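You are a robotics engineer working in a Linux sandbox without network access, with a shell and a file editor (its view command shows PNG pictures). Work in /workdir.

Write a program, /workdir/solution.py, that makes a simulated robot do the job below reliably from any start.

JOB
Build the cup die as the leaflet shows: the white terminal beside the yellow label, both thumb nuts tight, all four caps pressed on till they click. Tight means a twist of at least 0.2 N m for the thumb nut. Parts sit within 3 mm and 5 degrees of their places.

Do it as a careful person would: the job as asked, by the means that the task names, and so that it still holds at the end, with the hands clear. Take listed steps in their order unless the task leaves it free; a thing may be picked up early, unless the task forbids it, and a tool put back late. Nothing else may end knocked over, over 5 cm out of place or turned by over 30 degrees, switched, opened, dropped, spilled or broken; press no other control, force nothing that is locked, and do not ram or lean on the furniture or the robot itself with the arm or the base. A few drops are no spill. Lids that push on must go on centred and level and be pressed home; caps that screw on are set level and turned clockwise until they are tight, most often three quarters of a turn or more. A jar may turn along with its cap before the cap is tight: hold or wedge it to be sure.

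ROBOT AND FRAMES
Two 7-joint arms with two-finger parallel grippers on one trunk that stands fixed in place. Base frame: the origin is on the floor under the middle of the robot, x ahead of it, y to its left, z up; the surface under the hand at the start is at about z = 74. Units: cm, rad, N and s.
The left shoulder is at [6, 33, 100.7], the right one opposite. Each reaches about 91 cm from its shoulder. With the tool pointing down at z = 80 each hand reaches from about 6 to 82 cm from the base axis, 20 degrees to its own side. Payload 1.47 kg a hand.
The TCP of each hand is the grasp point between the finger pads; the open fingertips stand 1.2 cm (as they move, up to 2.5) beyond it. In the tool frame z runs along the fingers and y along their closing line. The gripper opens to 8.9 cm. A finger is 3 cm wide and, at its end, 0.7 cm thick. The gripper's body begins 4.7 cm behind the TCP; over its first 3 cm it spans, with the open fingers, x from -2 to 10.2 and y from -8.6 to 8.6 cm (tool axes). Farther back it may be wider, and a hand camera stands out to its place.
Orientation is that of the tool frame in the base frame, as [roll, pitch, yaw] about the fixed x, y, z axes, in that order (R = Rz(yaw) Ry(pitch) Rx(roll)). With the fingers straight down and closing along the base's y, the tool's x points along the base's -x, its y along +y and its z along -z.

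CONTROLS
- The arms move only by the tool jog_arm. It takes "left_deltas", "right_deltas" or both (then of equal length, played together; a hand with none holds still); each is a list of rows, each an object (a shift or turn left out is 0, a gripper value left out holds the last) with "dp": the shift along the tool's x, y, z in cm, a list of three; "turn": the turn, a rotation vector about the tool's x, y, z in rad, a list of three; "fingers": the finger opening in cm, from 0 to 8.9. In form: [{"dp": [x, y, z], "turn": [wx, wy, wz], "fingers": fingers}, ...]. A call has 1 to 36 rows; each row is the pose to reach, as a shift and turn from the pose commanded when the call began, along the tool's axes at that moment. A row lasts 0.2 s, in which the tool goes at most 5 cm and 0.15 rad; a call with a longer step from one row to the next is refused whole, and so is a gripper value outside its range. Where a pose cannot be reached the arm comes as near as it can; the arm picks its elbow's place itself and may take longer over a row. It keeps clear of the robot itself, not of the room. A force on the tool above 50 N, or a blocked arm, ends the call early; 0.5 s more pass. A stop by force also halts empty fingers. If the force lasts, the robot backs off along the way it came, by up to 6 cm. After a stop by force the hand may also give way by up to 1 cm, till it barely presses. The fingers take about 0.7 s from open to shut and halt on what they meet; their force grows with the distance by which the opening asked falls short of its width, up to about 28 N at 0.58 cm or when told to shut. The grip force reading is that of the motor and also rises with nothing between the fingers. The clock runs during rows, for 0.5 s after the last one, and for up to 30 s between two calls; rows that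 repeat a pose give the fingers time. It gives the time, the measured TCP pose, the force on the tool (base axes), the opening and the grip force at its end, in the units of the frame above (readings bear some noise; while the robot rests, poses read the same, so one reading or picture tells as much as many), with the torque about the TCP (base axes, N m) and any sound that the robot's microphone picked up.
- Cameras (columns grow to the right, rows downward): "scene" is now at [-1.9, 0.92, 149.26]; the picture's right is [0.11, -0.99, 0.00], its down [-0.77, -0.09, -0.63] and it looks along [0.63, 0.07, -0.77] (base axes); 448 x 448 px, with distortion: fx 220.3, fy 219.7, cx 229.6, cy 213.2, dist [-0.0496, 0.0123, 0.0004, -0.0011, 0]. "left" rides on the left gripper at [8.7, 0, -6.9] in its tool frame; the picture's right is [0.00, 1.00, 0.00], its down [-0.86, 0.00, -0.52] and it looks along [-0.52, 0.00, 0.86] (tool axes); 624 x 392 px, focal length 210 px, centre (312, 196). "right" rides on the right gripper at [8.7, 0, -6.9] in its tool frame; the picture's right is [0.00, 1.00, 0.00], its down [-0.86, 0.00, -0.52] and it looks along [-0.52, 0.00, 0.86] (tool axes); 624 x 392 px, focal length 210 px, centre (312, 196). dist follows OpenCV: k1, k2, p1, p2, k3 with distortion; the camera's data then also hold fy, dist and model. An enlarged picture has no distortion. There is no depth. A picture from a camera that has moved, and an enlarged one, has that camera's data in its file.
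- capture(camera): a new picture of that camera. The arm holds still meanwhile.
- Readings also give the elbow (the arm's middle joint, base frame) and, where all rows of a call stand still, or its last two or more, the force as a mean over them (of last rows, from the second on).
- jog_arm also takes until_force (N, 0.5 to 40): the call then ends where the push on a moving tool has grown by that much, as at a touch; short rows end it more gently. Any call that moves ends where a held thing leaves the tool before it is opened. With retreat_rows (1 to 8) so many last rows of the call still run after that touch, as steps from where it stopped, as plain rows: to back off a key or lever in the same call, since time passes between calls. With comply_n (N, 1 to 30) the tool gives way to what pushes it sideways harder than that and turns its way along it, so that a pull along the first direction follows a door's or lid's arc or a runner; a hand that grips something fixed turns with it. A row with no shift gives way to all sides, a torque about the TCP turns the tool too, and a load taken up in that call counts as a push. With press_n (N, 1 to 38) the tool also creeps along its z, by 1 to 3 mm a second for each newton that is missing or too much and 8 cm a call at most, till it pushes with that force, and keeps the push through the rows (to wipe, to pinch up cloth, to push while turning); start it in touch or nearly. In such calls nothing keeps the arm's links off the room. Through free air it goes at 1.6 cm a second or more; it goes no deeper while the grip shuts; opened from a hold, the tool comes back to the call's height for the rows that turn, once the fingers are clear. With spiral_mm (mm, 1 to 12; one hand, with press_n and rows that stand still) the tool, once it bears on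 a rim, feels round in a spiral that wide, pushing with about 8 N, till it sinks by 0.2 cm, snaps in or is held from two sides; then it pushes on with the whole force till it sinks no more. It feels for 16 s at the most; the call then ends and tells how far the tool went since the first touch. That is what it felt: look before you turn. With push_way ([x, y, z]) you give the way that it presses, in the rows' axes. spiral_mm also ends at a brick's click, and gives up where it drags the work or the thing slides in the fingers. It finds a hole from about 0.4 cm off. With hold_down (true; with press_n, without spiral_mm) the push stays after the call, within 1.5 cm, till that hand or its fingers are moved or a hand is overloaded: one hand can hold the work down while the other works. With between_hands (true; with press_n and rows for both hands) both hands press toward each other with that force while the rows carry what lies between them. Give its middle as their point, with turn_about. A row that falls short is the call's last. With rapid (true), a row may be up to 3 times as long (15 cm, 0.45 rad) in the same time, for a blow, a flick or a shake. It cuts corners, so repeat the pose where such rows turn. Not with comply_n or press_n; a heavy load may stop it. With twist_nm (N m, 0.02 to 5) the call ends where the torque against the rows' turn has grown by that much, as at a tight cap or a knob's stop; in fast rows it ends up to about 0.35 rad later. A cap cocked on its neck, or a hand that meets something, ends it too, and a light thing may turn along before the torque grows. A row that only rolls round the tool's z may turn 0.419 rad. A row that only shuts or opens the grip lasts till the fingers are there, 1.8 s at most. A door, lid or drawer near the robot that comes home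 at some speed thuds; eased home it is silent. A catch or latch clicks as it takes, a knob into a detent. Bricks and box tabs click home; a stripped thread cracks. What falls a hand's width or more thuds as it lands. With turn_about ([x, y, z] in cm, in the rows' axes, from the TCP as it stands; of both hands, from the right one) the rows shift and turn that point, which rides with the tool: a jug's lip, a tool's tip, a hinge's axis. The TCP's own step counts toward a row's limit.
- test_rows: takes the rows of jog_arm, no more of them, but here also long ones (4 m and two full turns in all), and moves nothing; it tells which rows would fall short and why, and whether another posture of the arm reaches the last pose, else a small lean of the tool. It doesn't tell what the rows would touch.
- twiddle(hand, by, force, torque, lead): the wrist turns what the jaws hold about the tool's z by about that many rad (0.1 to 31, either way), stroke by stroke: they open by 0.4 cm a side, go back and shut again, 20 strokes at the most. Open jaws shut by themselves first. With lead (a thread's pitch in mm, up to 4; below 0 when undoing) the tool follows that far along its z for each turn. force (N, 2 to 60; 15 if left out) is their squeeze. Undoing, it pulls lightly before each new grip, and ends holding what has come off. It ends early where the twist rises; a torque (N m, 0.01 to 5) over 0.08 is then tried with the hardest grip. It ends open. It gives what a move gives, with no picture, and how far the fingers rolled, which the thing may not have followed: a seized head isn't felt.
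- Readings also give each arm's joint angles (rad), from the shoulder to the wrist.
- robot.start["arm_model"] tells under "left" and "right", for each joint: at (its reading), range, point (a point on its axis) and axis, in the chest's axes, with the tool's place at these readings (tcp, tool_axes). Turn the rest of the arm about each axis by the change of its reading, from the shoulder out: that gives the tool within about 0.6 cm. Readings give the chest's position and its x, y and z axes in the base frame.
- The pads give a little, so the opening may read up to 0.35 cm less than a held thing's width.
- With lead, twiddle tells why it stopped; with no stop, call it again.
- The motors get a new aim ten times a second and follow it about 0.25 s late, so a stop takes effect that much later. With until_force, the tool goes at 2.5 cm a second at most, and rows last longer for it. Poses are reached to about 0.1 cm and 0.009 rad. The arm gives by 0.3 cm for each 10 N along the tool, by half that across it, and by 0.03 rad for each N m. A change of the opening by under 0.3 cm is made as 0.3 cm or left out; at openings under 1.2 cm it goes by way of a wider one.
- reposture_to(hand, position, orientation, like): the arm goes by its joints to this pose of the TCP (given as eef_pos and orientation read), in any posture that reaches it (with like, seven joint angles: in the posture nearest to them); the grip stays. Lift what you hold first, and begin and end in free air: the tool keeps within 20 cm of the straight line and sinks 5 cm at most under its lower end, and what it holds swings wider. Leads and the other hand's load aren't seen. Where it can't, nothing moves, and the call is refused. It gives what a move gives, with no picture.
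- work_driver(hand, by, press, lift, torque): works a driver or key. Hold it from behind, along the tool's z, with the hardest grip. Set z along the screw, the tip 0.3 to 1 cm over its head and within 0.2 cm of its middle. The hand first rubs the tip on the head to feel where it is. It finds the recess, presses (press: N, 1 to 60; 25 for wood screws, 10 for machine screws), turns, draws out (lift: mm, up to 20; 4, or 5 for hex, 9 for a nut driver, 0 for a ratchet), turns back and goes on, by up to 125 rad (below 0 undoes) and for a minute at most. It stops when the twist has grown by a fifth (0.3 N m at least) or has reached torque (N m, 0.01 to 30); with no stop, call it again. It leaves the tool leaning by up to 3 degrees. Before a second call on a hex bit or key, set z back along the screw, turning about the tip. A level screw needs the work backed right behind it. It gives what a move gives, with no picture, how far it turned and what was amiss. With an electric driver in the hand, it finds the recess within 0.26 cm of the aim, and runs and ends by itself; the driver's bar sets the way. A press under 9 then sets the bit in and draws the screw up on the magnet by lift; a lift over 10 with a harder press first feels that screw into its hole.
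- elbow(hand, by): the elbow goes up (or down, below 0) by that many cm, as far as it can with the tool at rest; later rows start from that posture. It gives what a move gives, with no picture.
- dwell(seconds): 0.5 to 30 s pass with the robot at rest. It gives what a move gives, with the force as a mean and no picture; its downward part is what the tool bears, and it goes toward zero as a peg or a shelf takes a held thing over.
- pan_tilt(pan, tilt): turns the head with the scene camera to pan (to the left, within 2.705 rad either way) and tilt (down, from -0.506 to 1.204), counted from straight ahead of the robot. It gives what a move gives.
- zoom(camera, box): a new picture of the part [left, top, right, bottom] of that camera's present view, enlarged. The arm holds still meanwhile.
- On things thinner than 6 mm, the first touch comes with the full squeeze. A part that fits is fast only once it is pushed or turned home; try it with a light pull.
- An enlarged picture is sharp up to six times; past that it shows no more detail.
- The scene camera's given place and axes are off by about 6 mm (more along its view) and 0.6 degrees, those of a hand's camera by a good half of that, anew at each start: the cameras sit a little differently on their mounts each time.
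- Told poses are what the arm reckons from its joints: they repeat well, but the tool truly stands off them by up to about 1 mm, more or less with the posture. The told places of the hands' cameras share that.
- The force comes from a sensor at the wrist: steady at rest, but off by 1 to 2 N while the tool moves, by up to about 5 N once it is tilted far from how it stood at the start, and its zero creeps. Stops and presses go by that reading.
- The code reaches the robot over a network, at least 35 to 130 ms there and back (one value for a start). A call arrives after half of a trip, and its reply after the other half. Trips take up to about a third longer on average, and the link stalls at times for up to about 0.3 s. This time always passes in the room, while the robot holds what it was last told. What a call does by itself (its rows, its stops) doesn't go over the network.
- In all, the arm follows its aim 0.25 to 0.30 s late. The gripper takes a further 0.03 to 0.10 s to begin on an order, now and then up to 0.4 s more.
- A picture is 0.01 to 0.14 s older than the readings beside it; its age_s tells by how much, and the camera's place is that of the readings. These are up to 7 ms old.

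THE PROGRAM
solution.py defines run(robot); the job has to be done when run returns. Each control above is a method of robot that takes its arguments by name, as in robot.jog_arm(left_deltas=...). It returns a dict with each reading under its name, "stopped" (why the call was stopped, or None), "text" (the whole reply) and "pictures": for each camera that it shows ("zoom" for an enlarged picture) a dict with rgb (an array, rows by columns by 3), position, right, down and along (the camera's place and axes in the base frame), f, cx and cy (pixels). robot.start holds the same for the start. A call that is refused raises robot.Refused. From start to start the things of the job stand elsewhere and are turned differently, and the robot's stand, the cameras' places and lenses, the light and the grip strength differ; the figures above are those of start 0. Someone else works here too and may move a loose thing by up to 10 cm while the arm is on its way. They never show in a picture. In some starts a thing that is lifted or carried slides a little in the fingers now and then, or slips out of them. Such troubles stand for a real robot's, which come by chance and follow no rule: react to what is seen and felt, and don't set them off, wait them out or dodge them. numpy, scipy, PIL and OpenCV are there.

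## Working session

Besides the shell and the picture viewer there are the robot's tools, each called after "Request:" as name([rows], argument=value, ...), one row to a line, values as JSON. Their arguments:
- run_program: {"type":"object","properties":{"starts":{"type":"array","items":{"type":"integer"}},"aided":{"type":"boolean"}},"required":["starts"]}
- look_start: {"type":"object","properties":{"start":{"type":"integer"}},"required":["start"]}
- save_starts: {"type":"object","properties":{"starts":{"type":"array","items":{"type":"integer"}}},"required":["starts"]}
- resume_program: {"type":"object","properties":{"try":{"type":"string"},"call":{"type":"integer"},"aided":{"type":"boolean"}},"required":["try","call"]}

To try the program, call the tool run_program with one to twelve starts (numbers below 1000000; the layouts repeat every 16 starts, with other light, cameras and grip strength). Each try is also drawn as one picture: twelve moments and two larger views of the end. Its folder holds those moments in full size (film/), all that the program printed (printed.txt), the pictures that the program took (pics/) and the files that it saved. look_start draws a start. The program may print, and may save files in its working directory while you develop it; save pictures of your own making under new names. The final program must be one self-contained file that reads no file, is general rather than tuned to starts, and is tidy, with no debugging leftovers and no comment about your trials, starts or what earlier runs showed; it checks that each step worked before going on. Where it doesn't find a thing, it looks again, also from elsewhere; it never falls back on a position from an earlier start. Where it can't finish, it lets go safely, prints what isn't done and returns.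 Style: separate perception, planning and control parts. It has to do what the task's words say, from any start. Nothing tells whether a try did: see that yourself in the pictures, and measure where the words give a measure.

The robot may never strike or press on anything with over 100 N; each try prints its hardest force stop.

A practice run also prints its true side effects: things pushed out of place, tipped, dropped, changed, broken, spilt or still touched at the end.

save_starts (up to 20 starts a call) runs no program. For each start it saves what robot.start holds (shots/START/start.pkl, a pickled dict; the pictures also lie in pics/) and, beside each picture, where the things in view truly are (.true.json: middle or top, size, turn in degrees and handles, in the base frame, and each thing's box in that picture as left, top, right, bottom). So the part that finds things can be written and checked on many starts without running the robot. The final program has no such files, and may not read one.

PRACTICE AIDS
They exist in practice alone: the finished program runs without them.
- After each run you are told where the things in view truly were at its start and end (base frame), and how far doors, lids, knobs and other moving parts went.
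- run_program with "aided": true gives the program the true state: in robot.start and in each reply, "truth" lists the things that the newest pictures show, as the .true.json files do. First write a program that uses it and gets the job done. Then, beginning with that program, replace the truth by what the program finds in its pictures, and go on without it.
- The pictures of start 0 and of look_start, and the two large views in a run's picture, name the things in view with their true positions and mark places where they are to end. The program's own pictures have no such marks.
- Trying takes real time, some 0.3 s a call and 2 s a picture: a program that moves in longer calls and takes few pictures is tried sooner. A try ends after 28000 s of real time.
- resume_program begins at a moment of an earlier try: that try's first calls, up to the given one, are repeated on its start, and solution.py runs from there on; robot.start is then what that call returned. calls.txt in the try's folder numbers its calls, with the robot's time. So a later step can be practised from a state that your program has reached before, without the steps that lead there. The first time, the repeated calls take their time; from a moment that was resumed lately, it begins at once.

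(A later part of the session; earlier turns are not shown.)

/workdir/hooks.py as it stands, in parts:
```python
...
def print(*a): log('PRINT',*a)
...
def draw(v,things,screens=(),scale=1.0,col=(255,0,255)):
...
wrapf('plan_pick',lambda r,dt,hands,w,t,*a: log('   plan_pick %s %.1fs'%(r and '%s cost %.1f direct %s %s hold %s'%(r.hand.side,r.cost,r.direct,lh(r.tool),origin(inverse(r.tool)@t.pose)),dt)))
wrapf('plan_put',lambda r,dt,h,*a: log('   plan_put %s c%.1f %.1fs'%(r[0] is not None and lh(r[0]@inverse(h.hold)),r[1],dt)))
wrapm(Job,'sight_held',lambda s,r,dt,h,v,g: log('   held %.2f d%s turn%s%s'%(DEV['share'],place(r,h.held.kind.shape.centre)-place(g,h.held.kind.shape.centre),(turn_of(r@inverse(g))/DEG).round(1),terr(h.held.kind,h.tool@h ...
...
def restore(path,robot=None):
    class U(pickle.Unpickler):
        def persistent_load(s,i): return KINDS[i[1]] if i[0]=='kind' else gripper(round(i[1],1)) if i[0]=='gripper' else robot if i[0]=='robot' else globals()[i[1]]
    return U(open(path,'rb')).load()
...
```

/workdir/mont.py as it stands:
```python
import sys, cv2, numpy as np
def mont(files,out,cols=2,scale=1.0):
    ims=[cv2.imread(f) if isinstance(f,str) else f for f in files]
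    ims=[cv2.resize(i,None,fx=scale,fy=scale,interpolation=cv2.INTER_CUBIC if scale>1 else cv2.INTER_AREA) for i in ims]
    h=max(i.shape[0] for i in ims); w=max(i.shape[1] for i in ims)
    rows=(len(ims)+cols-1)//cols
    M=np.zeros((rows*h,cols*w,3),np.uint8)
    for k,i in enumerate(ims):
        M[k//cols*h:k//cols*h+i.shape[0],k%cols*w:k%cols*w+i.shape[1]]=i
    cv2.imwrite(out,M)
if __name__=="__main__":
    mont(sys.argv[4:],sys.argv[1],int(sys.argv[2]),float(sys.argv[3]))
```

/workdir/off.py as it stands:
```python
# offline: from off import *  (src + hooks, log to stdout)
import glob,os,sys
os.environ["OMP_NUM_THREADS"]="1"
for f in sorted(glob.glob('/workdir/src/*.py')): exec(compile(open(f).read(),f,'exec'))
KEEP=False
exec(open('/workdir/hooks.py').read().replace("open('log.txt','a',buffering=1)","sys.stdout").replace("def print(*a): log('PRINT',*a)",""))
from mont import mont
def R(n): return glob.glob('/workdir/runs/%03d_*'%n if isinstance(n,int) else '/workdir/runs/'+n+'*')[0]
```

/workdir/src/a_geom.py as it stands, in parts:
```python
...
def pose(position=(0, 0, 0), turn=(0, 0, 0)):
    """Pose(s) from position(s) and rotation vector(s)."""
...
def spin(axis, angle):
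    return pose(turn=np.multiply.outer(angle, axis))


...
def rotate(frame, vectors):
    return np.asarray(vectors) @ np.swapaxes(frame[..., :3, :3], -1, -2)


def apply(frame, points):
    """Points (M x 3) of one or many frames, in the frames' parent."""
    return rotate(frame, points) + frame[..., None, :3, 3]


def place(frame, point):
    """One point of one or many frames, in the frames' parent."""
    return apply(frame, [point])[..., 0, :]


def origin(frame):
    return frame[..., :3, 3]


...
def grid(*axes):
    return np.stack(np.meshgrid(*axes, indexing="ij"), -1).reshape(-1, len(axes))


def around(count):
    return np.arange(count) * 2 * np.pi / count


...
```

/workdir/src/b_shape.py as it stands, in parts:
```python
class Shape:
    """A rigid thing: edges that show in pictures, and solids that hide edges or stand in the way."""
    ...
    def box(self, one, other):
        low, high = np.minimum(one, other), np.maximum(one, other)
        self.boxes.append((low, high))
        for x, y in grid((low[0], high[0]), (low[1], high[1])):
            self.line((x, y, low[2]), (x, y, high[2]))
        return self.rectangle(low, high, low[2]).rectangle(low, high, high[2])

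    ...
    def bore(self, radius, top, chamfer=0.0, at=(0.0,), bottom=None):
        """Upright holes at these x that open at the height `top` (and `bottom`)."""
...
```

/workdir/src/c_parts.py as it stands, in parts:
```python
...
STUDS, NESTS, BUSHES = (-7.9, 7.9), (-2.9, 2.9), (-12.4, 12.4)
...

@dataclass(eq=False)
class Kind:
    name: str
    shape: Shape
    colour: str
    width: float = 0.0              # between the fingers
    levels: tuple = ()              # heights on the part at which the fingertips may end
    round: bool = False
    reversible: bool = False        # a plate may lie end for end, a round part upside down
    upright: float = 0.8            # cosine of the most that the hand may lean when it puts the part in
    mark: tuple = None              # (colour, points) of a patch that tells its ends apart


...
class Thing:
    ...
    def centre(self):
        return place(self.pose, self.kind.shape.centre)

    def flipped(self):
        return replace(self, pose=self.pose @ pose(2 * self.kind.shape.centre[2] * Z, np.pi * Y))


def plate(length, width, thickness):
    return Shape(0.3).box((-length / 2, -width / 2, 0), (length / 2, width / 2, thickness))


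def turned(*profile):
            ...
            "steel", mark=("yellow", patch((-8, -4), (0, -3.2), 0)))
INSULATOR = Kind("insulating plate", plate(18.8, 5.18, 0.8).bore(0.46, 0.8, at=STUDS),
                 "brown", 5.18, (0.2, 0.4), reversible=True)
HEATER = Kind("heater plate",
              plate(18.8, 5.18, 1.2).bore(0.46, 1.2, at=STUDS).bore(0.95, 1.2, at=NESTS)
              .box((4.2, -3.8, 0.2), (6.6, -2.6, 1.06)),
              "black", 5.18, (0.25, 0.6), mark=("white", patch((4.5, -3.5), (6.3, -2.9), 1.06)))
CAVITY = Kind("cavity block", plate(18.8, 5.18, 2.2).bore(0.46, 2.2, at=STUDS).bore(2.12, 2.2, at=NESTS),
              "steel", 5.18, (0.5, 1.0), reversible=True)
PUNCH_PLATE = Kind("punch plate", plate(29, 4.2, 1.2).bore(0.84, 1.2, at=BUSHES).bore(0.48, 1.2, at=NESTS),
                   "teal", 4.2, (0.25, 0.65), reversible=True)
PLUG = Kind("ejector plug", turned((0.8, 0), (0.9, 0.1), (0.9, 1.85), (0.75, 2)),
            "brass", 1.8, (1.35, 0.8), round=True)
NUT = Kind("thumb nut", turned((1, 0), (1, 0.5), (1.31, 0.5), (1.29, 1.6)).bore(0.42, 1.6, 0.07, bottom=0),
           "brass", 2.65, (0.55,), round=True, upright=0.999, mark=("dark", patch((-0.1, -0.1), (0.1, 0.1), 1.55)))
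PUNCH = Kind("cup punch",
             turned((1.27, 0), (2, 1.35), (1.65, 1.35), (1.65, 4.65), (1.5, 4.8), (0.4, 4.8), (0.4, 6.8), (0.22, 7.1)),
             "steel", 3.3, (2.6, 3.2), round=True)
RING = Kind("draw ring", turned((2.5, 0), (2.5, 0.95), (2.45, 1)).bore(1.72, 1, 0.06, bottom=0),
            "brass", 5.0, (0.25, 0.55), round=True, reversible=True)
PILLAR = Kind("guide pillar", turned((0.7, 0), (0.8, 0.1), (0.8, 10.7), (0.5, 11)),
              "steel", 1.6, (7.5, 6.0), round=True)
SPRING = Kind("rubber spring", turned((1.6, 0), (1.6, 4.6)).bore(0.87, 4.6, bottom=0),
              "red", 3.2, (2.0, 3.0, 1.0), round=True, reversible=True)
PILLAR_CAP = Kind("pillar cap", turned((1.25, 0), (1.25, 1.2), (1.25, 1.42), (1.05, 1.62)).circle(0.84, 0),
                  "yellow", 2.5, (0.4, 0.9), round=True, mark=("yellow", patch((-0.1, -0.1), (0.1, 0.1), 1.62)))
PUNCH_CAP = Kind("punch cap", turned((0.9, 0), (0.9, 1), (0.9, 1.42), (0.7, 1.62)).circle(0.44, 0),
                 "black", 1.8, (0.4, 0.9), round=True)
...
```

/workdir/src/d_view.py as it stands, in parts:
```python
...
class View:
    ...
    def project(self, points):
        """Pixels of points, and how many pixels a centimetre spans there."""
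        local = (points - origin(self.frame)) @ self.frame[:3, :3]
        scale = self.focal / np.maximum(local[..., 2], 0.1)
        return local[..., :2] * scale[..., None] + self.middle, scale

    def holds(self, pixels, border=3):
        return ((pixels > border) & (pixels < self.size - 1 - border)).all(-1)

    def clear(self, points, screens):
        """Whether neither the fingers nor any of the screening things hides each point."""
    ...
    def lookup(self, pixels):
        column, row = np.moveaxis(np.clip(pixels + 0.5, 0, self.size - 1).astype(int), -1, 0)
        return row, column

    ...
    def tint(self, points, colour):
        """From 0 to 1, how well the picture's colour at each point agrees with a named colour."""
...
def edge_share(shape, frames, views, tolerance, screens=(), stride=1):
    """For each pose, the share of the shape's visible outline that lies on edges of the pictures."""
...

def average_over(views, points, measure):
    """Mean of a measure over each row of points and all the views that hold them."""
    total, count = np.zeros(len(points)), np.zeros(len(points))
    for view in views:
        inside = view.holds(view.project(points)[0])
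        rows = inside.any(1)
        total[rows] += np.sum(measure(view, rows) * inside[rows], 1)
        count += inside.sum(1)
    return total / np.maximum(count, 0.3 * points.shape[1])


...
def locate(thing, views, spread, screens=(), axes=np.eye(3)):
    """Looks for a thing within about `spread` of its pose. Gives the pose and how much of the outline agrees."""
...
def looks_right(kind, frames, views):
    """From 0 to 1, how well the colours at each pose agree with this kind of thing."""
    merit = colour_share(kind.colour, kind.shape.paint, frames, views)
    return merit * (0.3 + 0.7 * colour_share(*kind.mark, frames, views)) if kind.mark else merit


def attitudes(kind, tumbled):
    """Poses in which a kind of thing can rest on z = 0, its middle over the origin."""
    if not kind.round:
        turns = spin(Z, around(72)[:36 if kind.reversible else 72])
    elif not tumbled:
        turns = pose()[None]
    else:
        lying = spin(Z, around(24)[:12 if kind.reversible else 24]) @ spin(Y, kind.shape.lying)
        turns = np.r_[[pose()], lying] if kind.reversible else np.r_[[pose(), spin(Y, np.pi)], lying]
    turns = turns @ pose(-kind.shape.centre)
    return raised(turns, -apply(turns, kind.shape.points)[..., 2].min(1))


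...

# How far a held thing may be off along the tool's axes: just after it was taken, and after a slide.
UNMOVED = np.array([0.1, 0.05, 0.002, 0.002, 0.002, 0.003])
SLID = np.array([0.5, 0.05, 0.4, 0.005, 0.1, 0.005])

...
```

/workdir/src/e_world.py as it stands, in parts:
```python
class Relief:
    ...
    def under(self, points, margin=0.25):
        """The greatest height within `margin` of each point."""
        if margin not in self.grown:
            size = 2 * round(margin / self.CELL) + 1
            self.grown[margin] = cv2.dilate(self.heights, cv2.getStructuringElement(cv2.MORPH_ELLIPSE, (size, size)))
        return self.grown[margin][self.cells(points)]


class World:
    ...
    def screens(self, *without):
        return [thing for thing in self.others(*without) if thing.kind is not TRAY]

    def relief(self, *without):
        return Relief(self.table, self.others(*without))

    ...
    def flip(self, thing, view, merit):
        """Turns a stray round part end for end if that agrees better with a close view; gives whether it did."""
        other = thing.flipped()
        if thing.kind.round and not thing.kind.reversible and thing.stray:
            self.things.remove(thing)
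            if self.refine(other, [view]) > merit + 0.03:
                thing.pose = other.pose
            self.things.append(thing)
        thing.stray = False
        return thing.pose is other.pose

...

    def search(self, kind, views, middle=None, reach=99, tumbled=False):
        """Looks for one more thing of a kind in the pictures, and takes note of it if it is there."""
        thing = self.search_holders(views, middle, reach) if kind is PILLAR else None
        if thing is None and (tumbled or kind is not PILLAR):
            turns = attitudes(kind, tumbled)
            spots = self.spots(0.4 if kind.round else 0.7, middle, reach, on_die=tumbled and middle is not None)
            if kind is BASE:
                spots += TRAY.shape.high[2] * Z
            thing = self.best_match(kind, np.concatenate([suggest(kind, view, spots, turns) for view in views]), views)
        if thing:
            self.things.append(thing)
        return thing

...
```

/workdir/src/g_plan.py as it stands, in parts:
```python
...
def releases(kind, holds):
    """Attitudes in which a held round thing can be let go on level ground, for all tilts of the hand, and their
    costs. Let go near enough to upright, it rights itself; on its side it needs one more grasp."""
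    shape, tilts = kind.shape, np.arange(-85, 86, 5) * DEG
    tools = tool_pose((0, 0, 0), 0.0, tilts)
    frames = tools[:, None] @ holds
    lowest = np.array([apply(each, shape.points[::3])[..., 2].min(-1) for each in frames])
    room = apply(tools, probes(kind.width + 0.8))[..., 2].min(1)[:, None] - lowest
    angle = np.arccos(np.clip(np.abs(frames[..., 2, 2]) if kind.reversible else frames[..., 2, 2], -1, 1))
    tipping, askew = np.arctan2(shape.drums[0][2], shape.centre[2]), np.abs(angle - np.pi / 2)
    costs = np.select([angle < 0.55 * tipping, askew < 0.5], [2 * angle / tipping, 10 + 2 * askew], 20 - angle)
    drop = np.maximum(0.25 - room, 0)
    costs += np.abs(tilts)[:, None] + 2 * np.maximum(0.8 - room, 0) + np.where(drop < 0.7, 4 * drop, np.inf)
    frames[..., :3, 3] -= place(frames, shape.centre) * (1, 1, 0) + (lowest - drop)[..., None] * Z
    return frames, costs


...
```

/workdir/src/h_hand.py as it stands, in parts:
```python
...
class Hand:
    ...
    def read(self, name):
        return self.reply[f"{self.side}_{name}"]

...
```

View /workdir/v/m.jpg

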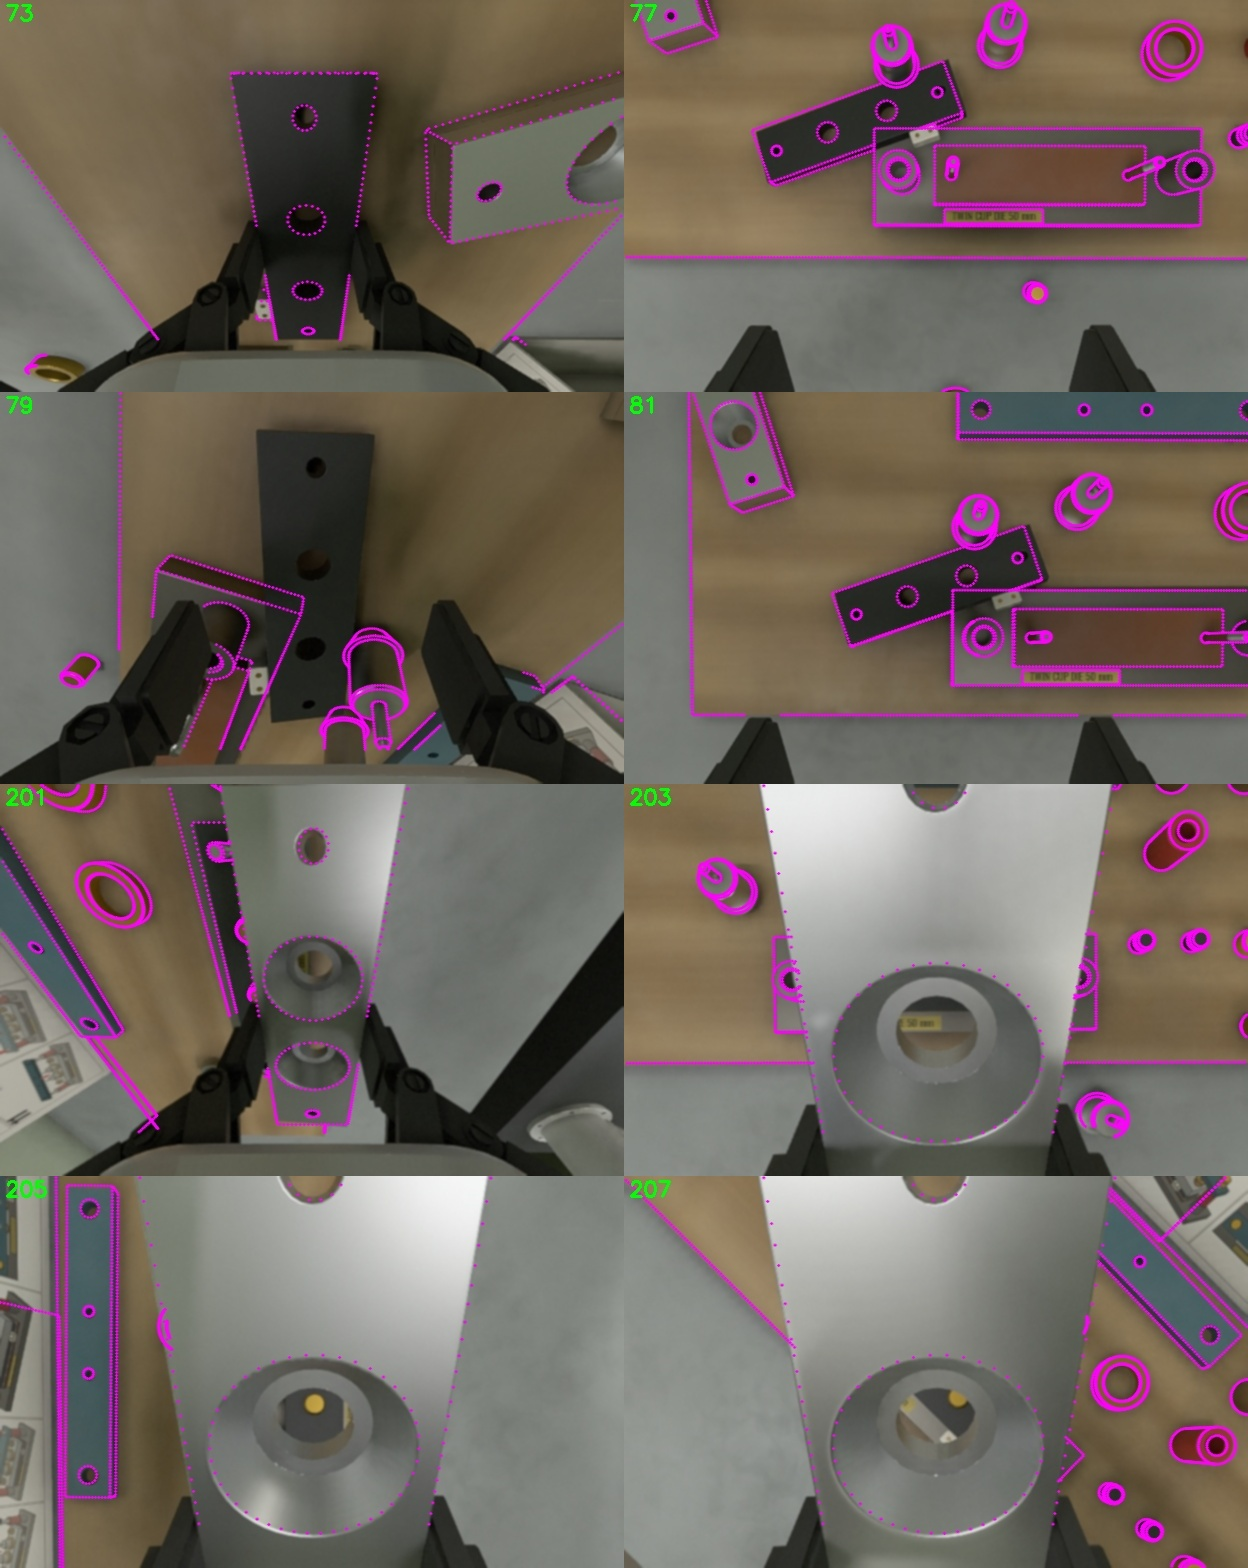

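```bash
cd /workdir; sed -n 185,240p runs/020_start13/log.txt | cut -c1-200; ls runs/020_start13/o/*.jpg | tail -18 | xargs -n1 basename | tr '\n' ' '; sed -n 598,690p runs/020_start1/log.txt | grep -v "tool off" | cut -c1-160;  sed -n 268,300p runs/020_start3/log.txt | cut -c1-200
```

```text
136 R 4r p[53.7 -9.14 84.19] F[0.3 0.1 0.5] w0.00
   locate[sight_die] die share 0.75 d[-0.01 0.02 -0. ] turn[-0. -0. 0.]
   locate[sight_part] ejector plug share 0.84 d[-0.04 -0.05 -0.11] turn[0.2 -0. 0. ] err[0.2 -0.04 -0. ]
   part [0.05 -0.04 -0.11]
=== right ejector plug (checkpoint 137, real 537s)
   plan_pick right cost 1.6 direct True p[54.91 -38.8 79.16] head -150 tilt 0 hold [0. 0. 3.85] 0.2s
138 R 17r f8.9 p[54.79 -38.89 83.83] F[0.2 0.2 0.6] w8.88
   refine ejector plug merit 0.98 at [55.08 -38.81 76.31] lean 0.1 err[0.18 0.09 0.11]
   refine ejector plug merit 0.92 at [55.05 -38.82 76.31] lean 180.0 err[0.15 0.08 0.11]
140 R 5r f3.2 p[55.02 -38.8 80.28] F[0.2 0. 0.7] w3.17
   tool off [-0.04 -0.03 0.01] [-7. -2. -4.]
   refine ejector plug merit 0.99 at [55.09 -38.8 76.31] lean 0.0 err[0.19 0.1 0.11]
142 R 3r p[55.06 -38.77 80.25] F[0. 0.2 0.4] w3.17
143 R 4r until_=5 p[55.07 -38.75 79.26] F[0.3 0.3 0.4] w3.17
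144 R 1r f0.0 p[55.08 -38.76 79.27] F[0.4 0.1 0.7] w1.75
   held 0.99 d[-0.23 0.01 0.2 ] turn[-0.1 -1.1 0. ] err[0.2 0.13 0.04]
   plan_put p[53.67 -14.85 81.68] head -180 tilt -0 c0.0 0.1s
146 R 21r p[54.1 -23.64 88.23] F[0.5 0.3 0.3] w0.00 STOP 13: the held thing left the tool
=== MISHAP right ejector plug (checkpoint 146, real 553s)
PRINT right ejector plug: the right hand was stopped on its way
147 R 4r until_=15 p[54.11 -23.61 89.3 ] F[0.2 0. 0.6] w0.00
148 R 10r f8.9 p[47.23 -23.7 102.05] F[0.6 0.4 0.3] w8.88
   search ejector plug None 0.2s
150 R 17r f8.9 p[54.09 -14.52 101.38] F[0.3 0. 0.4] w8.88
   search ejector plug None 0.3s
152 R 30r f8.9 p[54.11 -32.74 101.47] F[0.4 0.2 0.6] w8.88 j3=0.8
   search ejector plug None 0.5s
154 R repostu p[29.97 -51.95 104.05] F[0.3 0. 0.4] w8.88
155 L 13r f8.9 p[37.36 12.89 103.84] F[0.1 0. 0.1] w8.88 j3=0.9
   tool off [-0.01 -0.13 -0.01] [-2. 1. -2.]
157 L 8r f8.9 p[54.51 11.31 103.58] F[0. 0.1 0.1] w8.88 j3=1.6
159 L 7r f8.9 p[64.81 5.56 100.29] F[0.1 0. 0. ] w8.88 j3=1.9
161 L 10r f8.9 p[64.86 31.7 100.32] F[0.2 0.2 0.1] w8.88 j3=1.7
163 L 7r f8.9 p[54.43 37.31 103.49] F[0.1 0.1 0. ] w8.88 j3=1.0
   tool off [0.01 -0. 0.06] [-1. 3. 8.]
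165 L 8r f8.9 p[37.38 38.73 103.85] F[0.2 0. 0. ] w8.88
167 L repostu p[29.98 52.02 104.12] F[0.2 0.1 0. ] w8.88
168 R 15r f8.9 p[37.43 -15.25 104. ] F[0.3 0.4 0.6] w8.88
170 R 8r f8.9 p[54.43 -16.69 103.5 ] F[0.3 0.4 0.6] w8.88
   tool off [-0.04 0.05 0.12] [1. -4. -2.]
172 R 8r f8.9 p[64.78 -22.34 100.41] F[0.4 0.5 0.2] w8.88
   tool off [-0.01 0.03 -0.03] [-1. -3. 9.]
174 R 10r f8.9 p[64.81 -48.31 100.37] F[0.5 0.4 0.3] w8.88
176 R 8r f8.9 p[54.38 -42.7 103.69] F[0.5 0. 0.3] w8.88
178 R 8r f8.9 p[37.42 -41.19 103.9 ] F[0.4 0.2 0.4] w8.88
   search ejector plug [58.56 -38.43 76.21] lean 90 err[-0.04 -0.03 0.11] 7.8s
=== right ejector plug (checkpoint 179, real 598s)
   plan_pick None 0.1s
=== MISHAP right ejector plug (checkpoint 179, real 598s)
PRINT right ejector plug: the ejector plug is out of reach
180 R 4r until_=15 p[37.44 -41.21 104.96] F[0.1 0.3 0.3] w8.88
=== right ejector plug (checkpoint 180, real 603s)
   plan_pick None 0.1s
=== MISHAP right ejector plug (checkpoint 180, real 603s)
PRINT right ejector plug: the ejector plug is out of reach
181 R 4r until_=15 p[37.43 -41.2 105.99] F[0.1 0.2 0.6] w8.88
139.jpg 141.jpg 145.jpg 149.jpg 151.jpg 153.jpg 156.jpg 158.jpg 160.jpg 162.jpg 164.jpg 166.jpg 169.jpg 171.jpg 173.jpg 175.jpg 177.jpg 179.jpg    plan_pick right cost 10.4 direct False p[79.46 -11.3 78.51] head -89 tilt 30 hold [3.86 -0.28 5.98] 0.5s
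424 R 17r f8.9 p[79.48 -11.26 82.72] F[-0.2 0.6 0.7] w8.89
   refine punch plate merit 0.93 at [79.57 -4.84 75.9 ] lean 0.2 err[0.07 0.06 0.1 ]
426 R 5r f5.6 p[79.47 -11.16 79.24] F[-0.3 0.7 0.7] w5.61
   refine punch plate merit 0.96 at [79.56 -4.82 75.9 ] lean 0.3 err[0.06 0.08 0.1 ]
428 R 3r p[79.35 -11.13 79.14] F[-0.2 0.4 0.6] w5.61
429 R 3r until_=5 p[79.31 -11.15 78.6 ] F[0.1 0.9 0.8] w5.61
430 R 1r f0.0 p[79.34 -11.14 78.59] F[-1.2 -0.7 1.8] w4.25
   held 0.98 d[-0.01 -0. 0.1 ] turn[0.1 -0.1 -0. ] err[0.05 0.05 0.09]
   plan_put p[42.05 -8.32 77.37] head -90 tilt 30 c2.3 1.5s
432 R 27r p[55.52 -9.32 93.17] F[-0.2 0.5 -0.1] w0.00 j3=1.0 STOP 16: the held thing left the tool
=== MISHAP punch plate (checkpoint 432, real 1941s)
PRINT punch plate: the right hand was stopped on its way
433 R 4r until_=15 p[55.54 -9.3 94.15] F[-0.4 1. 0.5] w0.00 j3=1.0
434 R 18r f8.9 p[46.55 -3.02 101.37] F[0.3 0.7 0.3] w8.89 j3=1.2
   search punch plate None 0.5s
436 R 15r f8.9 p[53.82 3.66 102.13] F[0.3 0.3 0.5] w8.89 j3=1.9
   search punch plate None 1.2s
438 R 28r f8.9 p[55.64 -12.01 101.46] F[0. 0.6 0.3] w8.89 j3=2.2
   search punch plate None 0.8s
440 R repostu p[29.98 -52.01 104.13] F[0.3 0.5 0.1] w8.89
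441 L 14r f8.9 p[36.97 14.82 103.79] F[0.3 0.1 -0.8] w8.89
443 L 8r f8.9 p[54.17 16.28 103.41] F[0.2 -0.2 -0.8] w8.89
445 L 7r f8.9 p[63.91 20.94 100.29] F[-0.3 -0.7 -1.7] w8.89
447 L 10r f8.9 p[63.91 46.98 100.2 ] F[-0.1 -0.4 -1.3] w8.89
449 L 7r f8.9 p[54.08 42.19 103.46] F[0.3 0.1 -0.4] w8.89
451 L 8r f8.9 p[37.26 40.91 103.77] F[0.1 -0.4 -0.5] w8.89
453 L repostu p[29.98 52.07 104.09] F[0.5 0.1 -0.1] w8.89
454 R 13r f8.9 p[37.27 -12.88 103.87] F[0.1 0.5 0.4] w8.89 j3=0.8
456 R 8r f8.9 p[54.23 -11.73 103.61] F[0.3 0.4 0.4] w8.89 j3=1.5
458 R 7r f8.9 p[63.89 -6.95 100.46] F[0.3 0.8 0.6] w8.89 j3=1.9
460 R 10r f8.9 p[64.08 -32.95 100.34] F[0.4 0.5 0.4] w8.89 j3=1.6
462 R 7r f8.9 p[54.13 -37.66 103.63] F[0.8 0.4 0.6] w8.89 j3=0.9
464 R 8r f8.9 p[37.28 -38.96 103.82] F[0.2 0.1 0.4] w8.89
   search punch plate None 3.0s
=== MISHAP punch plate (checkpoint 465, real 1990s)
PRINT punch plate: no punch plate was found
466 R 4r until_=15 p[37.29 -38.97 104.92] F[0.3 0.5 0.2] w8.89
=== punch plate (checkpoint 466, real 1992s)
467 R repostu p[30. -52.03 104.08] F[0.7 0.6 0.4] w8.89
468 L 13r f8.9 p[37.09 14.19 103.82] F[0. -0.2 -0.3] w8.89
470 L 8r f8.9 p[53.6 14.83 103.51] F[-0.1 -0.2 -0.9] w8.89
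472 L 7r f8.9 p[64.46 16.2 101.33] F[0.2 -0.6 -1.2] w8.89
474 L 10r f8.9 p[62.38 42.68 100.35] F[-0.3 0. -1.5] w8.89
476 L 7r f8.9 p[53.53 40.81 103.53] F[0.2 -0.1 -0.7] w8.89
478 L 8r f8.9 p[37.07 40.32 103.81] F[-0.1 0. -0.8] w8.89
480 L repostu p[30.04 52.03 104.16] F[0. 0.3 0.4] w8.89
481 R 13r f8.9 p[36.96 -13.5 103.86] F[0.2 0.5 0.3] w8.89
483 R 8r f8.9 p[53.74 -13.08 103.61] F[0.1 0.7 0.2] w8.89 j3=1.1
485 R 7r f8.9 p[62.31 -11.22 100.42] F[0.6 0.7 0.3] w8.89 j3=1.1
487 R 11r f8.9 p[64.52 -37.72 101.44] F[0.6 0.8 0.2] w8.89 j3=0.9
489 R 7r f8.9 p[53.57 -39.06 103.67] F[0.6 0.8 0.4] w8.89
491 R 8r f8.9 p[37.04 -39.52 103.97] F[0.7 0.5 0.4] w8.89
   search punch plate [88.81 59.98 74.7 ] lean 0 3.3s
   plan_pick left cost 8.5 direct False p[84.77 59.97 77.08] head -180 tilt 45 hold [0.75 0. 4.97] 0.3s
493 R repostu p[29.96 -52.03 104.06] F[0.5 0.1 0.3] w8.89
494 L 21r f8.9 p[84.76 59.92 80.85] F[-0.4 -0.2 -1.6] w8.89
   refine punch plate merit 0.22 at [88.53 60.23 74.7 ] lean 0.2
496 L 12r f8.9 p[79.59 59.89 101.4 ] F[0. -0.1 -0.9] w8.89
   search punch plate None 0.1s
498 L 7r f8.9 p[77.97 62.9 100.37] F[-0.5 -0.4 -1.2] w8.89
   search punch plate None 0.1s
500 L 15r f8.9 p[82.2 48.41 99.35] F[-0.2 0.5 -0.8] w8.89
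   search punch plate None 0.1s
502 L 18r f8.9 p[37.41 12.66 103.64] F[0.4 0.2 -0.4] w8.89
504 L 8r f8.9 p[54.66 11.06 103.53] F[0.2 0.3 -0.5] w8.89
506 L 8r f8.9 p[65.16 4.99 100.32] F[-0.4 0.1 -1. ] w8.89
508 L 10r f8.9 p[65.23 31.1 100.34] F[-0.7 0.2 -0.9] w8.89
510 L 8r f8.9 p[54.57 37.1 103.52] F[0.1 0. -0.7] w8.89
512 L 8r f8.9 p[37.45 38.71 103.81] F[0.4 0.1 -0.3] w8.89
514 L repostu p[30.04 52.03 104.13] F[0.4 0.4 -0.1] w8.89
515 R 15r f8.9 p[37.49 -15.14 103.88] F[0.3 0.4 0.2] w8.89
517 R 8r f8.9 p[54.52 -16.76 103.7 ] F[0.6 0.7 0.2] w8.89
519 R 8r f8.9 p[65.3 -22.8 100.43] F[0.2 0.9 0.2] w8.89
521 R 10r f8.9 p[65.25 -48.81 100.43] F[0.7 0.8 0. ] w8.89
523 R 8r f8.9 p[54.51 -42.78 103.54] F[0.4 0.6 0.1] w8.89
525 R 8r f8.9 p[37.48 -41.22 103.94] F[0.3 0.5 0.3] w8.89
   search punch plate None 2.8s
=== MISHAP punch plate (checkpoint 526, real 2067s)
PRINT punch plate: no punch plate was found
527 R 4r until_=15 p[37.47 -41.22 105. ] F[0.5 0.4 0.1] w8.89
=== punch plate (checkpoint 527, real 2070s)
528 R repostu p[29.99 -52.05 104.12] F[0.6 0.4 0.2] w8.89
529 L 13r f8.9 p[37.11 14.67 103.77] F[0.3 0. -0.4] w8.89
531 L 8r f8.9 p[53.9 15.66 103.56] F[0.2 -0.4 -0.7] w8.89
   refine thumb nut merit 0.92 at [49.52 -32.42 75.99] lean 0.1 err[0.02 0.08 -0.01]
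188 R 3r p[49.58 -32.42 79.7 ] F[-0.1 0. 0.1] w4.03
189 R 4r until_=5 p[49.57 -32.45 78.28] F[-0.2 0. 0.2] w4.03
190 R 1r f0.0 p[49.56 -32.45 78.26] F[-0.2 0.2 0. ] w2.69
   held 0.96 d[-0.01 0. 0.01] turn[-0. -0.4 0. ] err[-0.03 0.04 -0.03]
   plan_put p[53.49 5.78 84.04] head -150 tilt 0 c1.0 0.1s
192 R 23r p[51.23 -16.79 85.12] F[-0.2 0.5 0.3] w0.00 STOP 11: the held thing left the tool
=== MISHAP left thumb nut (checkpoint 192, real 663s)
PRINT left thumb nut: the right hand was stopped on its way
193 R 4r until_=15 p[51.23 -16.78 86.16] F[-0.3 0.2 -0.1] w0.00
194 R 11r f8.9 p[44.38 -16.8 101.9 ] F[-0.2 0.2 -0.2] w8.88
   tool off [-0.07 0.03 0.11] [-1. 2. -3.]
   search thumb nut [50.71 -20.72 75.99] lean 0 err[-0.09 0.08 -0.01] 0.6s
=== left thumb nut (checkpoint 195, real 667s)
   plan_pick right cost 2.0 direct True p[50.71 -20.72 78.23] head 180 tilt 0 hold [0. -0. 3.03] 0.2s
196 R 12r f8.9 p[50.66 -20.73 83.34] F[-0.4 0. 0.1] w8.88
   refine thumb nut merit 0.91 at [50.77 -20.73 75.99] lean 0.1 err[-0.03 0.07 -0.01]
   refine thumb nut merit 0.16 at [50.5 -20.74 75.99] lean 180.0 err[-0.3 0.06 -0.01]
198 R 5r f4.0 p[50.86 -20.75 79.86] F[-0.3 0.1 0. ] w4.03
   refine thumb nut merit 0.89 at [50.77 -20.74 75.99] lean 0.0 err[-0.03 0.06 -0.01]
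200 R 3r p[50.88 -20.84 79.68] F[-0.2 0.3 0. ] w4.03
201 R 4r until_=5 p[50.91 -20.86 78.25] F[-0.1 0.1 0.1] w4.03
202 R 1r f0.0 p[50.91 -20.87 78.27] F[-0.4 -0.1 0.4] w2.65
   tool off [-0.01 -0. -0.01] [8. -1. 2.]
   held 0.94 d[-0.03 -0. 0.03] turn[-0.1 -0.3 0. ] err[-0.03 0.06 0. ]
   plan_put p[53.53 5.8 84.02] head -150 tilt -0 c1.0 0.1s
204 R 20r p[53.58 5.8 87.62] F[0.1 0.5 -0.4] w2.65
   tool off [0.01 -0.03 0.17] [-2. -3. 1.]
   held 0.92 d[-0.14 -0. 0.17] turn[-0. -0.7 0. ] err[-0.05 0.03 0.07]
   locate[sight_die] die share 0.91 d[0.08 0.18 0. ] turn[-0. -0. -0.1]
   locate[sight_seat] die base share 0.88 d[0.03 -0. 0. ] turn[0. -0. 0.1]
206 R 4r p[53.73 5.95 86.04] F[-0.5 0.3 -0.4] w2.65
   held 0.93 d[-0.1 0. 0.13] turn[0. -0.3 0. ] err[0. 0.11 0.07]
```

```bash
cd /workdir; python mont.py v/m.jpg 2 1.0 runs/020_start13/o/{145,149,177,175}.jpg runs/020_start1/o/{431,435,437,439}.jpg
```

```text
(no output)
```

View /workdir/v/m.jpg

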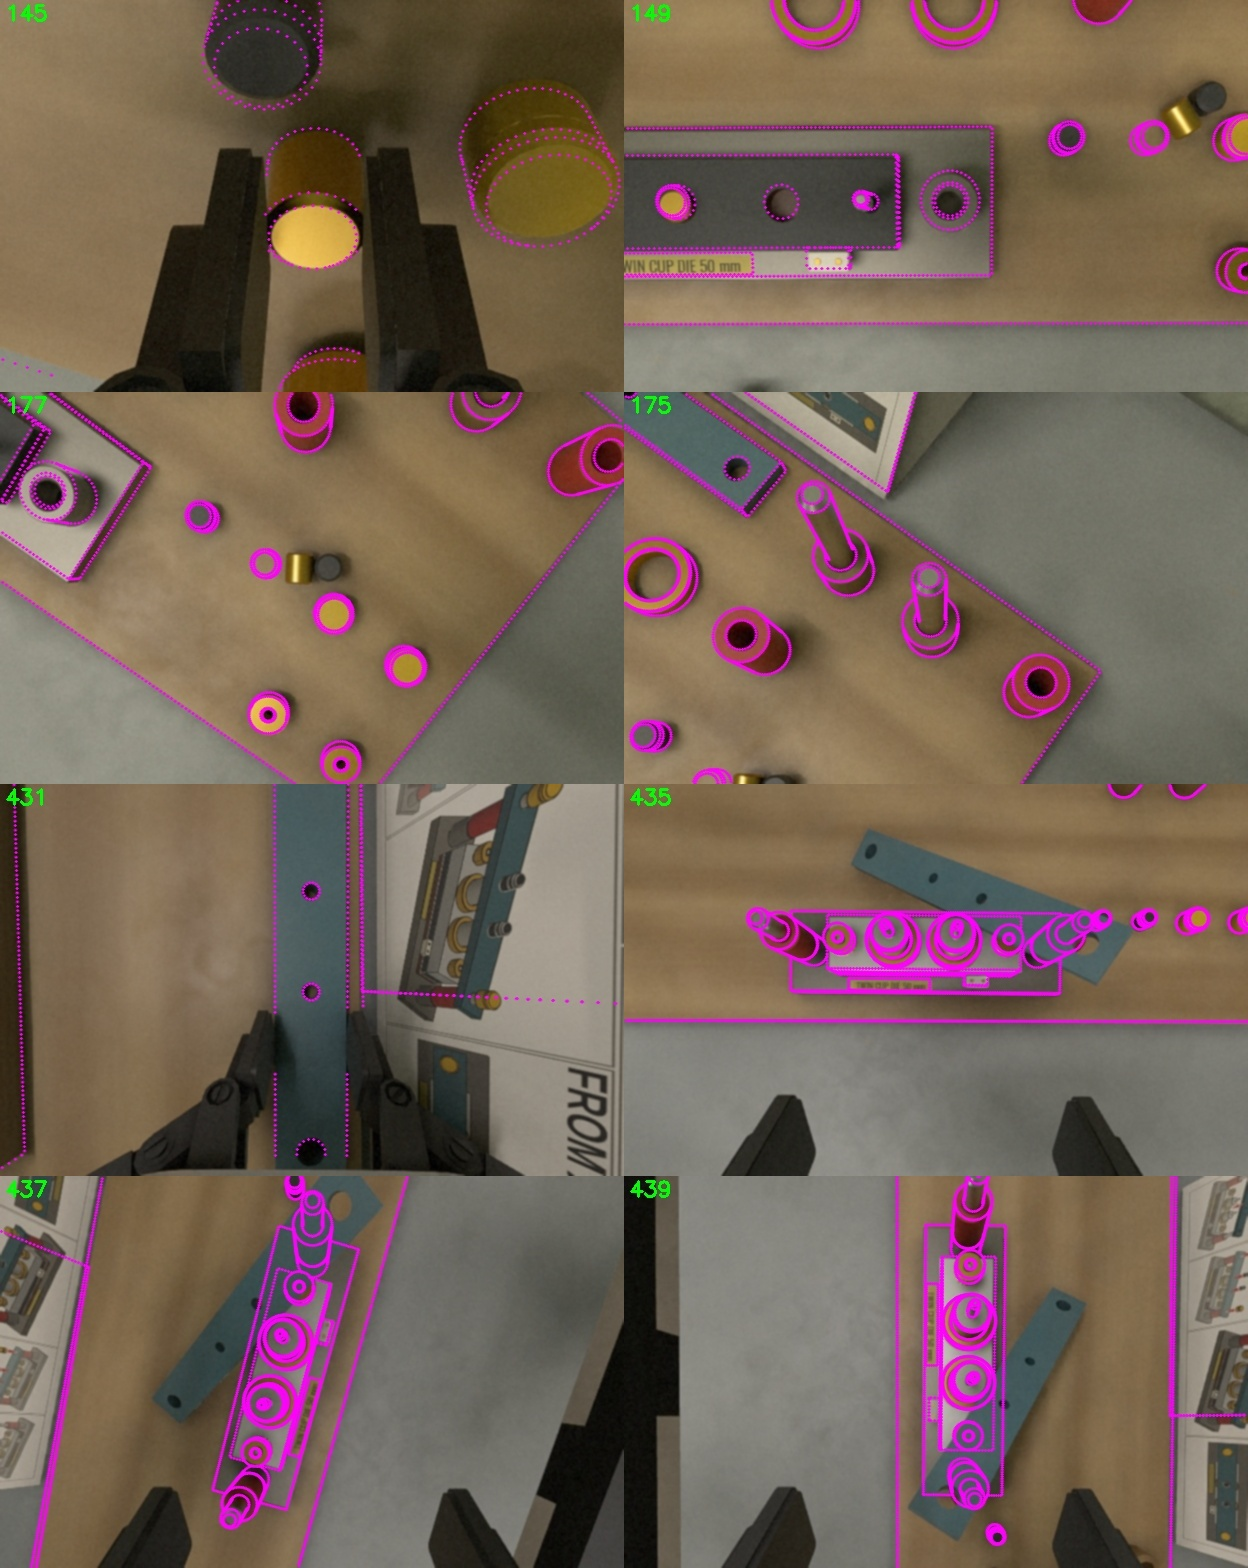

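```bash
cd /workdir; cp -r src src_old2; python - <<'EOF'
import re
def sub(path, old, new, n=1):
    s=open(path).read(); assert s.count(old)>=1,(path,old); open(path,'w').write(s.replace(old,new) if n==0 else s.replace(old,new,n))
p='src/c_parts.py'
sub(p,'''    reversible: bool = False        # a plate may lie end for end, a round part upside down
''','''    reversible: bool = False        # it may lie end for end
    two_faced: bool = False         # it may lie upside down
''')
sub(p,'''        return replace(self, pose=self.pose @ pose(2 * self.kind.shape.centre[2] * Z, np.pi * Y))
''','''        return replace(self, pose=self.pose @ pose(2 * self.kind.shape.centre[2] * Z, np.pi * Y))

    def face_up(self):
        """Of two faces that are alike, takes the upper one as the top."""
        if self.kind.two_faced and self.pose[2, 2] < 0:
            self.pose = self.flipped().pose
''')
sub(p,'''INSULATOR = Kind("insulating plate", plate(18.8, 5.18, 0.8).bore(0.46, 0.8, at=STUDS),
                 "brown", 5.18, (0.2, 0.4), reversible=True)
HEATER = Kind("heater plate",
              plate(18.8, 5.18, 1.2).bore(0.46, 1.2, at=STUDS).bore(0.95, 1.2, at=NESTS)
              .box((4.2, -3.8, 0.2), (6.6, -2.6, 1.06)),
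''','''INSULATOR = Kind("insulating plate", plate(18.8, 5.18, 0.8, (0.46, STUDS)),
                 "brown", 5.18, (0.2, 0.4), reversible=True, two_faced=True)
HEATER = Kind("heater plate",
              plate(18.8, 5.18, 1.2, (0.46, STUDS), (0.95, NESTS)).box((4.2, -3.8, 0.2), (6.6, -2.6, 1.06)),
''')
sub(p,'''plate(18.8, 5.18, 2.2).bore(0.46, 2.2, at=STUDS).bore(2.12, 2.2, at=NESTS),''','''plate(18.8, 5.18, 2.2, (0.46, STUDS)).bore(2.12, 2.2, at=NESTS),''')
sub(p,'''plate(29, 4.2, 1.2).bore(0.84, 1.2, at=BUSHES).bore(0.48, 1.2, at=NESTS),
                   "teal", 4.2, (0.25, 0.65), reversible=True)''','''plate(29, 4.2, 1.2, (0.84, BUSHES), (0.48, NESTS)),
                   "teal", 4.2, (0.25, 0.65), reversible=True, two_faced=True)''')
sub(p,'''round=True, reversible=True)''','''round=True, two_faced=True)''',0)
sub(p,'''def plate(length, width, thickness):
    return Shape(0.3).box((-length / 2, -width / 2, 0), (length / 2, width / 2, thickness))
''','''def plate(length, width, thickness, *holes):
    shape = Shape(0.3).box((-length / 2, -width / 2, 0), (length / 2, width / 2, thickness))
    for radius, places in holes:
        shape.bore(radius, thickness, at=places, bottom=0)
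    return shape
''')
sub(p,'''

@dataclass(eq=False)
class Step:''','''
STOCK = {PUNCH_PLATE: 1, HEATER: 1, INSULATOR: 1, CAVITY: 1, SPRING: 2, RING: 2, PUNCH: 2, PILLAR: 2,
         NUT: 2, PILLAR_CAP: 2, PLUG: 2, PUNCH_CAP: 2}


@dataclass(eq=False)
class Step:''')
p='src/d_view.py'
sub(p,'''around(24)[:12 if kind.reversible else 24]) @ spin(Y, kind.shape.lying)
        turns = np.r_[[pose()], lying] if kind.reversible else''','''around(24)[:12 if kind.two_faced else 24]) @ spin(Y, kind.shape.lying)
        turns = np.r_[[pose()], lying] if kind.two_faced else''')
sub(p,'''    def holds(self, pixels, border=3):''','''    def ground(self, height):
        """For each pixel, row by row, the point at which its ray comes down to this height."""
        pixels = grid(np.arange(self.size[1]), np.arange(self.size[0]))[:, ::-1]
        rays, eye = rotate(self.frame, np.c_[(pixels - self.middle) / self.focal, np.ones(len(pixels))]), origin(self.frame)
        return eye + rays * (height - eye[2]) / np.minimum(rays[:, 2:], -0.01)

    def holds(self, pixels, border=3):''')
sub(p,'''

# How far a held thing may be off''','''

def rummage(kind, clues, spots, screens):
    """Poses in any attitude, around the given spots, that explain the clues (a map for each view) and the edges.
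    Random guesses are bettered step by step, while the poorest of them drop out."""
    shape, views, random = kind.shape, list(clues), np.random.default_rng(0)
    half, stride = (shape.high - shape.low) / 2, max(1, len(shape.points) // 70)
    levers = np.hypot(np.roll(half, 1), np.roll(half, 2))
    flips = pose(turn=np.pi * np.r_[np.zeros((24, 3)), np.eye(3)])

    def clue(points):
        return average_over(views, points, lambda view, rows: clues[view][view.lookup(view.project(points[rows])[0])],
                            len(views) - 1)

    def merit(frames, tolerance):
        colour = clue(apply(frames, shape.paint))
        return colour * edge_share(shape, frames, views, tolerance, screens, stride) if tolerance else colour

    spots = spots[np.argsort(-clue(spots[:, None]))[:int(100 * shape.radius)]]
    frames = pose(random.choice(spots, 20000), Rotation.random(20000, random).as_rotvec())
    frames = frames @ pose(-shape.centre - half * random.uniform(-0.6, 0.6, (20000, 3)))
    frames = frames[np.argsort(-merit(frames, 0))]
    for count, scatter, tolerance in ((300, 0.5, 0), (200, 0.3, 0), (100, 0.3, 0.3), (50, 0.2, 0.25), (25, 0.15, 0.2),
                                      (12, 0.1, 0.15), (8, 0.05, 0.1)):
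        tolerance *= np.sqrt(shape.radius)
        sizes = scatter * random.uniform(0.2, 1.5, (count, len(flips), 1)) * np.r_[np.sqrt(half * half.mean()), half.mean() / levers]
        changes = sizes * random.normal(size=sizes.shape) * (np.arange(len(flips)) > 0)[:, None]
        guesses = frames[:count, None] @ pose(shape.centre + changes[..., :3], changes[..., 3:]) @ flips @ pose(-shape.centre)
        merits = merit(guesses.reshape(-1, 4, 4), tolerance).reshape(count, -1)
        frames = guesses[np.arange(count), merits.argmax(1)][np.argsort(-merits.max(1))]
    return np.array([locate(Thing(kind, frame), views, 0.25 * np.r_[1, 1, 1, np.full(3, 1.5 / shape.radius)], screens)[0]
                     for frame in frames[:4]])


# How far a held thing may be off''')
sub(p,'''def average_over(views, points, measure):
    """Mean of a measure over each row of points and all the views that hold them."""''','''def average_over(views, points, measure, least=0.3):
    """Mean of a measure over each row of points and the views that hold them, counted as `least` views or more."""''')
sub(p,'''np.maximum(count, 0.3 * points.shape[1])''','''np.maximum(count, least * points.shape[1])''')
p='src/e_world.py'
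sub(p,'''thing.kind.round and not thing.kind.reversible and thing.stray''','''thing.kind.round and not thing.kind.two_faced and thing.stray''')
sub(p,'''    def search(self, kind, views''','''    def clues(self, kind, view):
        """Per pixel, how much it speaks for a lost thing: it has its colour, best where nothing known has that."""
        points = view.ground(self.table)
        expected = view.tint(points, "steel")
        for thing in sorted(self.things, key=lambda thing: thing.centre[2]):
            covered = ~view.clear(points, [thing])
            expected[covered] = view.tint(points[covered], thing.kind.colour)
        return (view.tint(points, kind.colour) * (1 - 0.6 * expected) * view.clear(points, ())).reshape(view.size[::-1])

    def search(self, kind, views''')
p='src/g_plan.py'
sub(p,'''np.abs(frames[..., 2, 2]) if kind.reversible else''','''np.abs(frames[..., 2, 2]) if kind.two_faced else''')
EOF
cat > t3.py <<'EOF'
import off; from off import *
def load(run,ns):
    ds=[restore(R(run)+'/o/%03d.pkl'%n) for n in ns]; return ds[-1]['job'],[d['view'] for d in ds]
def test(run,ns,kind,mid,drop=None):
    job,views=load(run,ns); W=job.world
    W.things=[t for t in W.things if not(t.kind is kind and t.loose)]
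    t=time.time(); clues={v:W.clues(kind,v) for v in views}; t1=time.time()
    rnd=np.random.default_rng(0); spots=np.r_[mid,74]+rnd.uniform((-18,-18,0),(18,18,14),(200000,3)); spots=spots[spots[:,2]>W.relief().under(spots,0)]
    fr=rummage(kind,clues,spots,W.screens()); t2=time.time()
    print(run,'%.1f %.1f'%(t1-t,t2-t1)); 
    for f in fr: print(place(f,kind.shape.centre),f[:3,2],f[:3,0],edge_share(kind.shape,f[None],views,.07,W.screens()),looks_right(kind,f[None],views))
    return [x for v in views[:2] for x in (draw(v,[Thing(kind,fr[0])],W.screens()),cv2.cvtColor((255*clues[v]).astype('u1'),cv2.COLOR_GRAY2BGR))]
ims=test('020_start1/',[435,437,439],PUNCH_PLATE,(55,-5))+test('020_start6',[77,79,81],HEATER,(55,15))+test('020_start13',[149,177,179],PLUG,(55,-30))
cv2.imwrite('v/m.jpg',cv2.resize(np.vstack([np.hstack(ims[i:i+4]) for i in range(0,len(ims),4)]),None,fx=.6,fy=.6,interpolation=cv2.INTER_AREA))
EOF
sed -i "s#'/workdir/runs/'+n+'\*')\[0\]#'/workdir/runs/'+n+'*')[0].rstrip('/') if not str(n).endswith('/') else '/workdir/runs/'+n#" off.py; python t3.py
```

```text
   locate[rummage] punch plate share 0.81 d[-0.2 -0. 0.25] turn[2.1 3.4 -2.1]
   locate[rummage] punch plate share 0.55 d[-0.21 -0.13 0.28] turn[-1. -4.8 3.1]
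   locate[rummage] punch plate share 0.79 d[0.13 0.22 0.48] turn[2.8 3.8 -2.5]
   locate[rummage] punch plate share 0.61 d[0.05 0.05 0.1 ] turn[3.5 -0.6 0.7]
020_start1/ 6.5 3.9
[62.98 -5.13 82.76] [-0.01  0.55  0.84] [ 0.52  0.72 -0.47] [0.81] [1.]
[64.02 -3.62 81.75] [0.16 0.48 0.86] [-0.52 -0.71  0.49] [0.55] [0.97]
[62.99 -5.14 82.75] [ 0.03 -0.56 -0.83] [ 0.52  0.72 -0.47] [0.79] [1.]
[63.53 -4.42 82.24] [0.06 0.57 0.82] [ 0.51  0.69 -0.51] [0.61] [1.]
   locate[rummage] heater plate share 0.84 d[0.08 -0.32 -0.3 ] turn[1.2 -4.9 0.3]
   locate[rummage] heater plate share 0.71 d[-0.06 0.06 0.67] turn[5.3 -1.6 0.3]
   locate[rummage] heater plate share 0.85 d[-0.31 0.2 0.1 ] turn[-4.8 -3.8 -0.4]
   locate[rummage] heater plate share 0.71 d[-0.06 0.1 0.52] turn[6.6 0.7 -0.1]
020_start6 5.6 3.4
[57.52 19.25 77.27] [0.17 0.15 0.97] [ 0.31 -0.95  0.09] [0.84] [0.95]
[58.7  19.58 76.86] [-0.14 -0.18 -0.97] [ 0.3  -0.94  0.13] [0.71] [0.3]
[57.53 19.25 77.25] [0.16 0.15 0.98] [ 0.31 -0.95  0.09] [0.85] [0.94]
[57.52 19.27 77.31] [-0.18 -0.18 -0.97] [-0.3   0.95 -0.12] [0.71] [0.33]
   locate[rummage] ejector plug share 0.55 d[0.01 -0. -0.07] turn[0.7 -0.7 2.3]
   locate[rummage] ejector plug share 0.57 d[-0.04 0.01 0.1 ] turn[0. 0.1 -3.4]
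   locate[rummage] ejector plug share 0.57 d[0.09 -0.03 -0.25] turn[7.2 -12.1 2.8]
   locate[rummage] ejector plug share 0.57 d[-0.05 0.05 0.07] turn[1.2 -2.1 0.5]
020_start13 5.5 3.9
[ 58.59 -38.4   76.03] [-0.84 -0.54  0.07] [-0.39  0.51 -0.76] [0.55] [0.91]
[ 58.58 -38.41  76.06] [-0.85 -0.53 -0.02] [ 0.46 -0.71 -0.54] [0.57] [0.91]
[ 58.66 -38.34  76.03] [0.83 0.53 0.16] [-0.53  0.66  0.54] [0.57] [0.93]
[ 58.65 -38.36  76.  ] [0.84 0.53 0.12] [-0.54  0.79  0.31] [0.57] [0.92]
```

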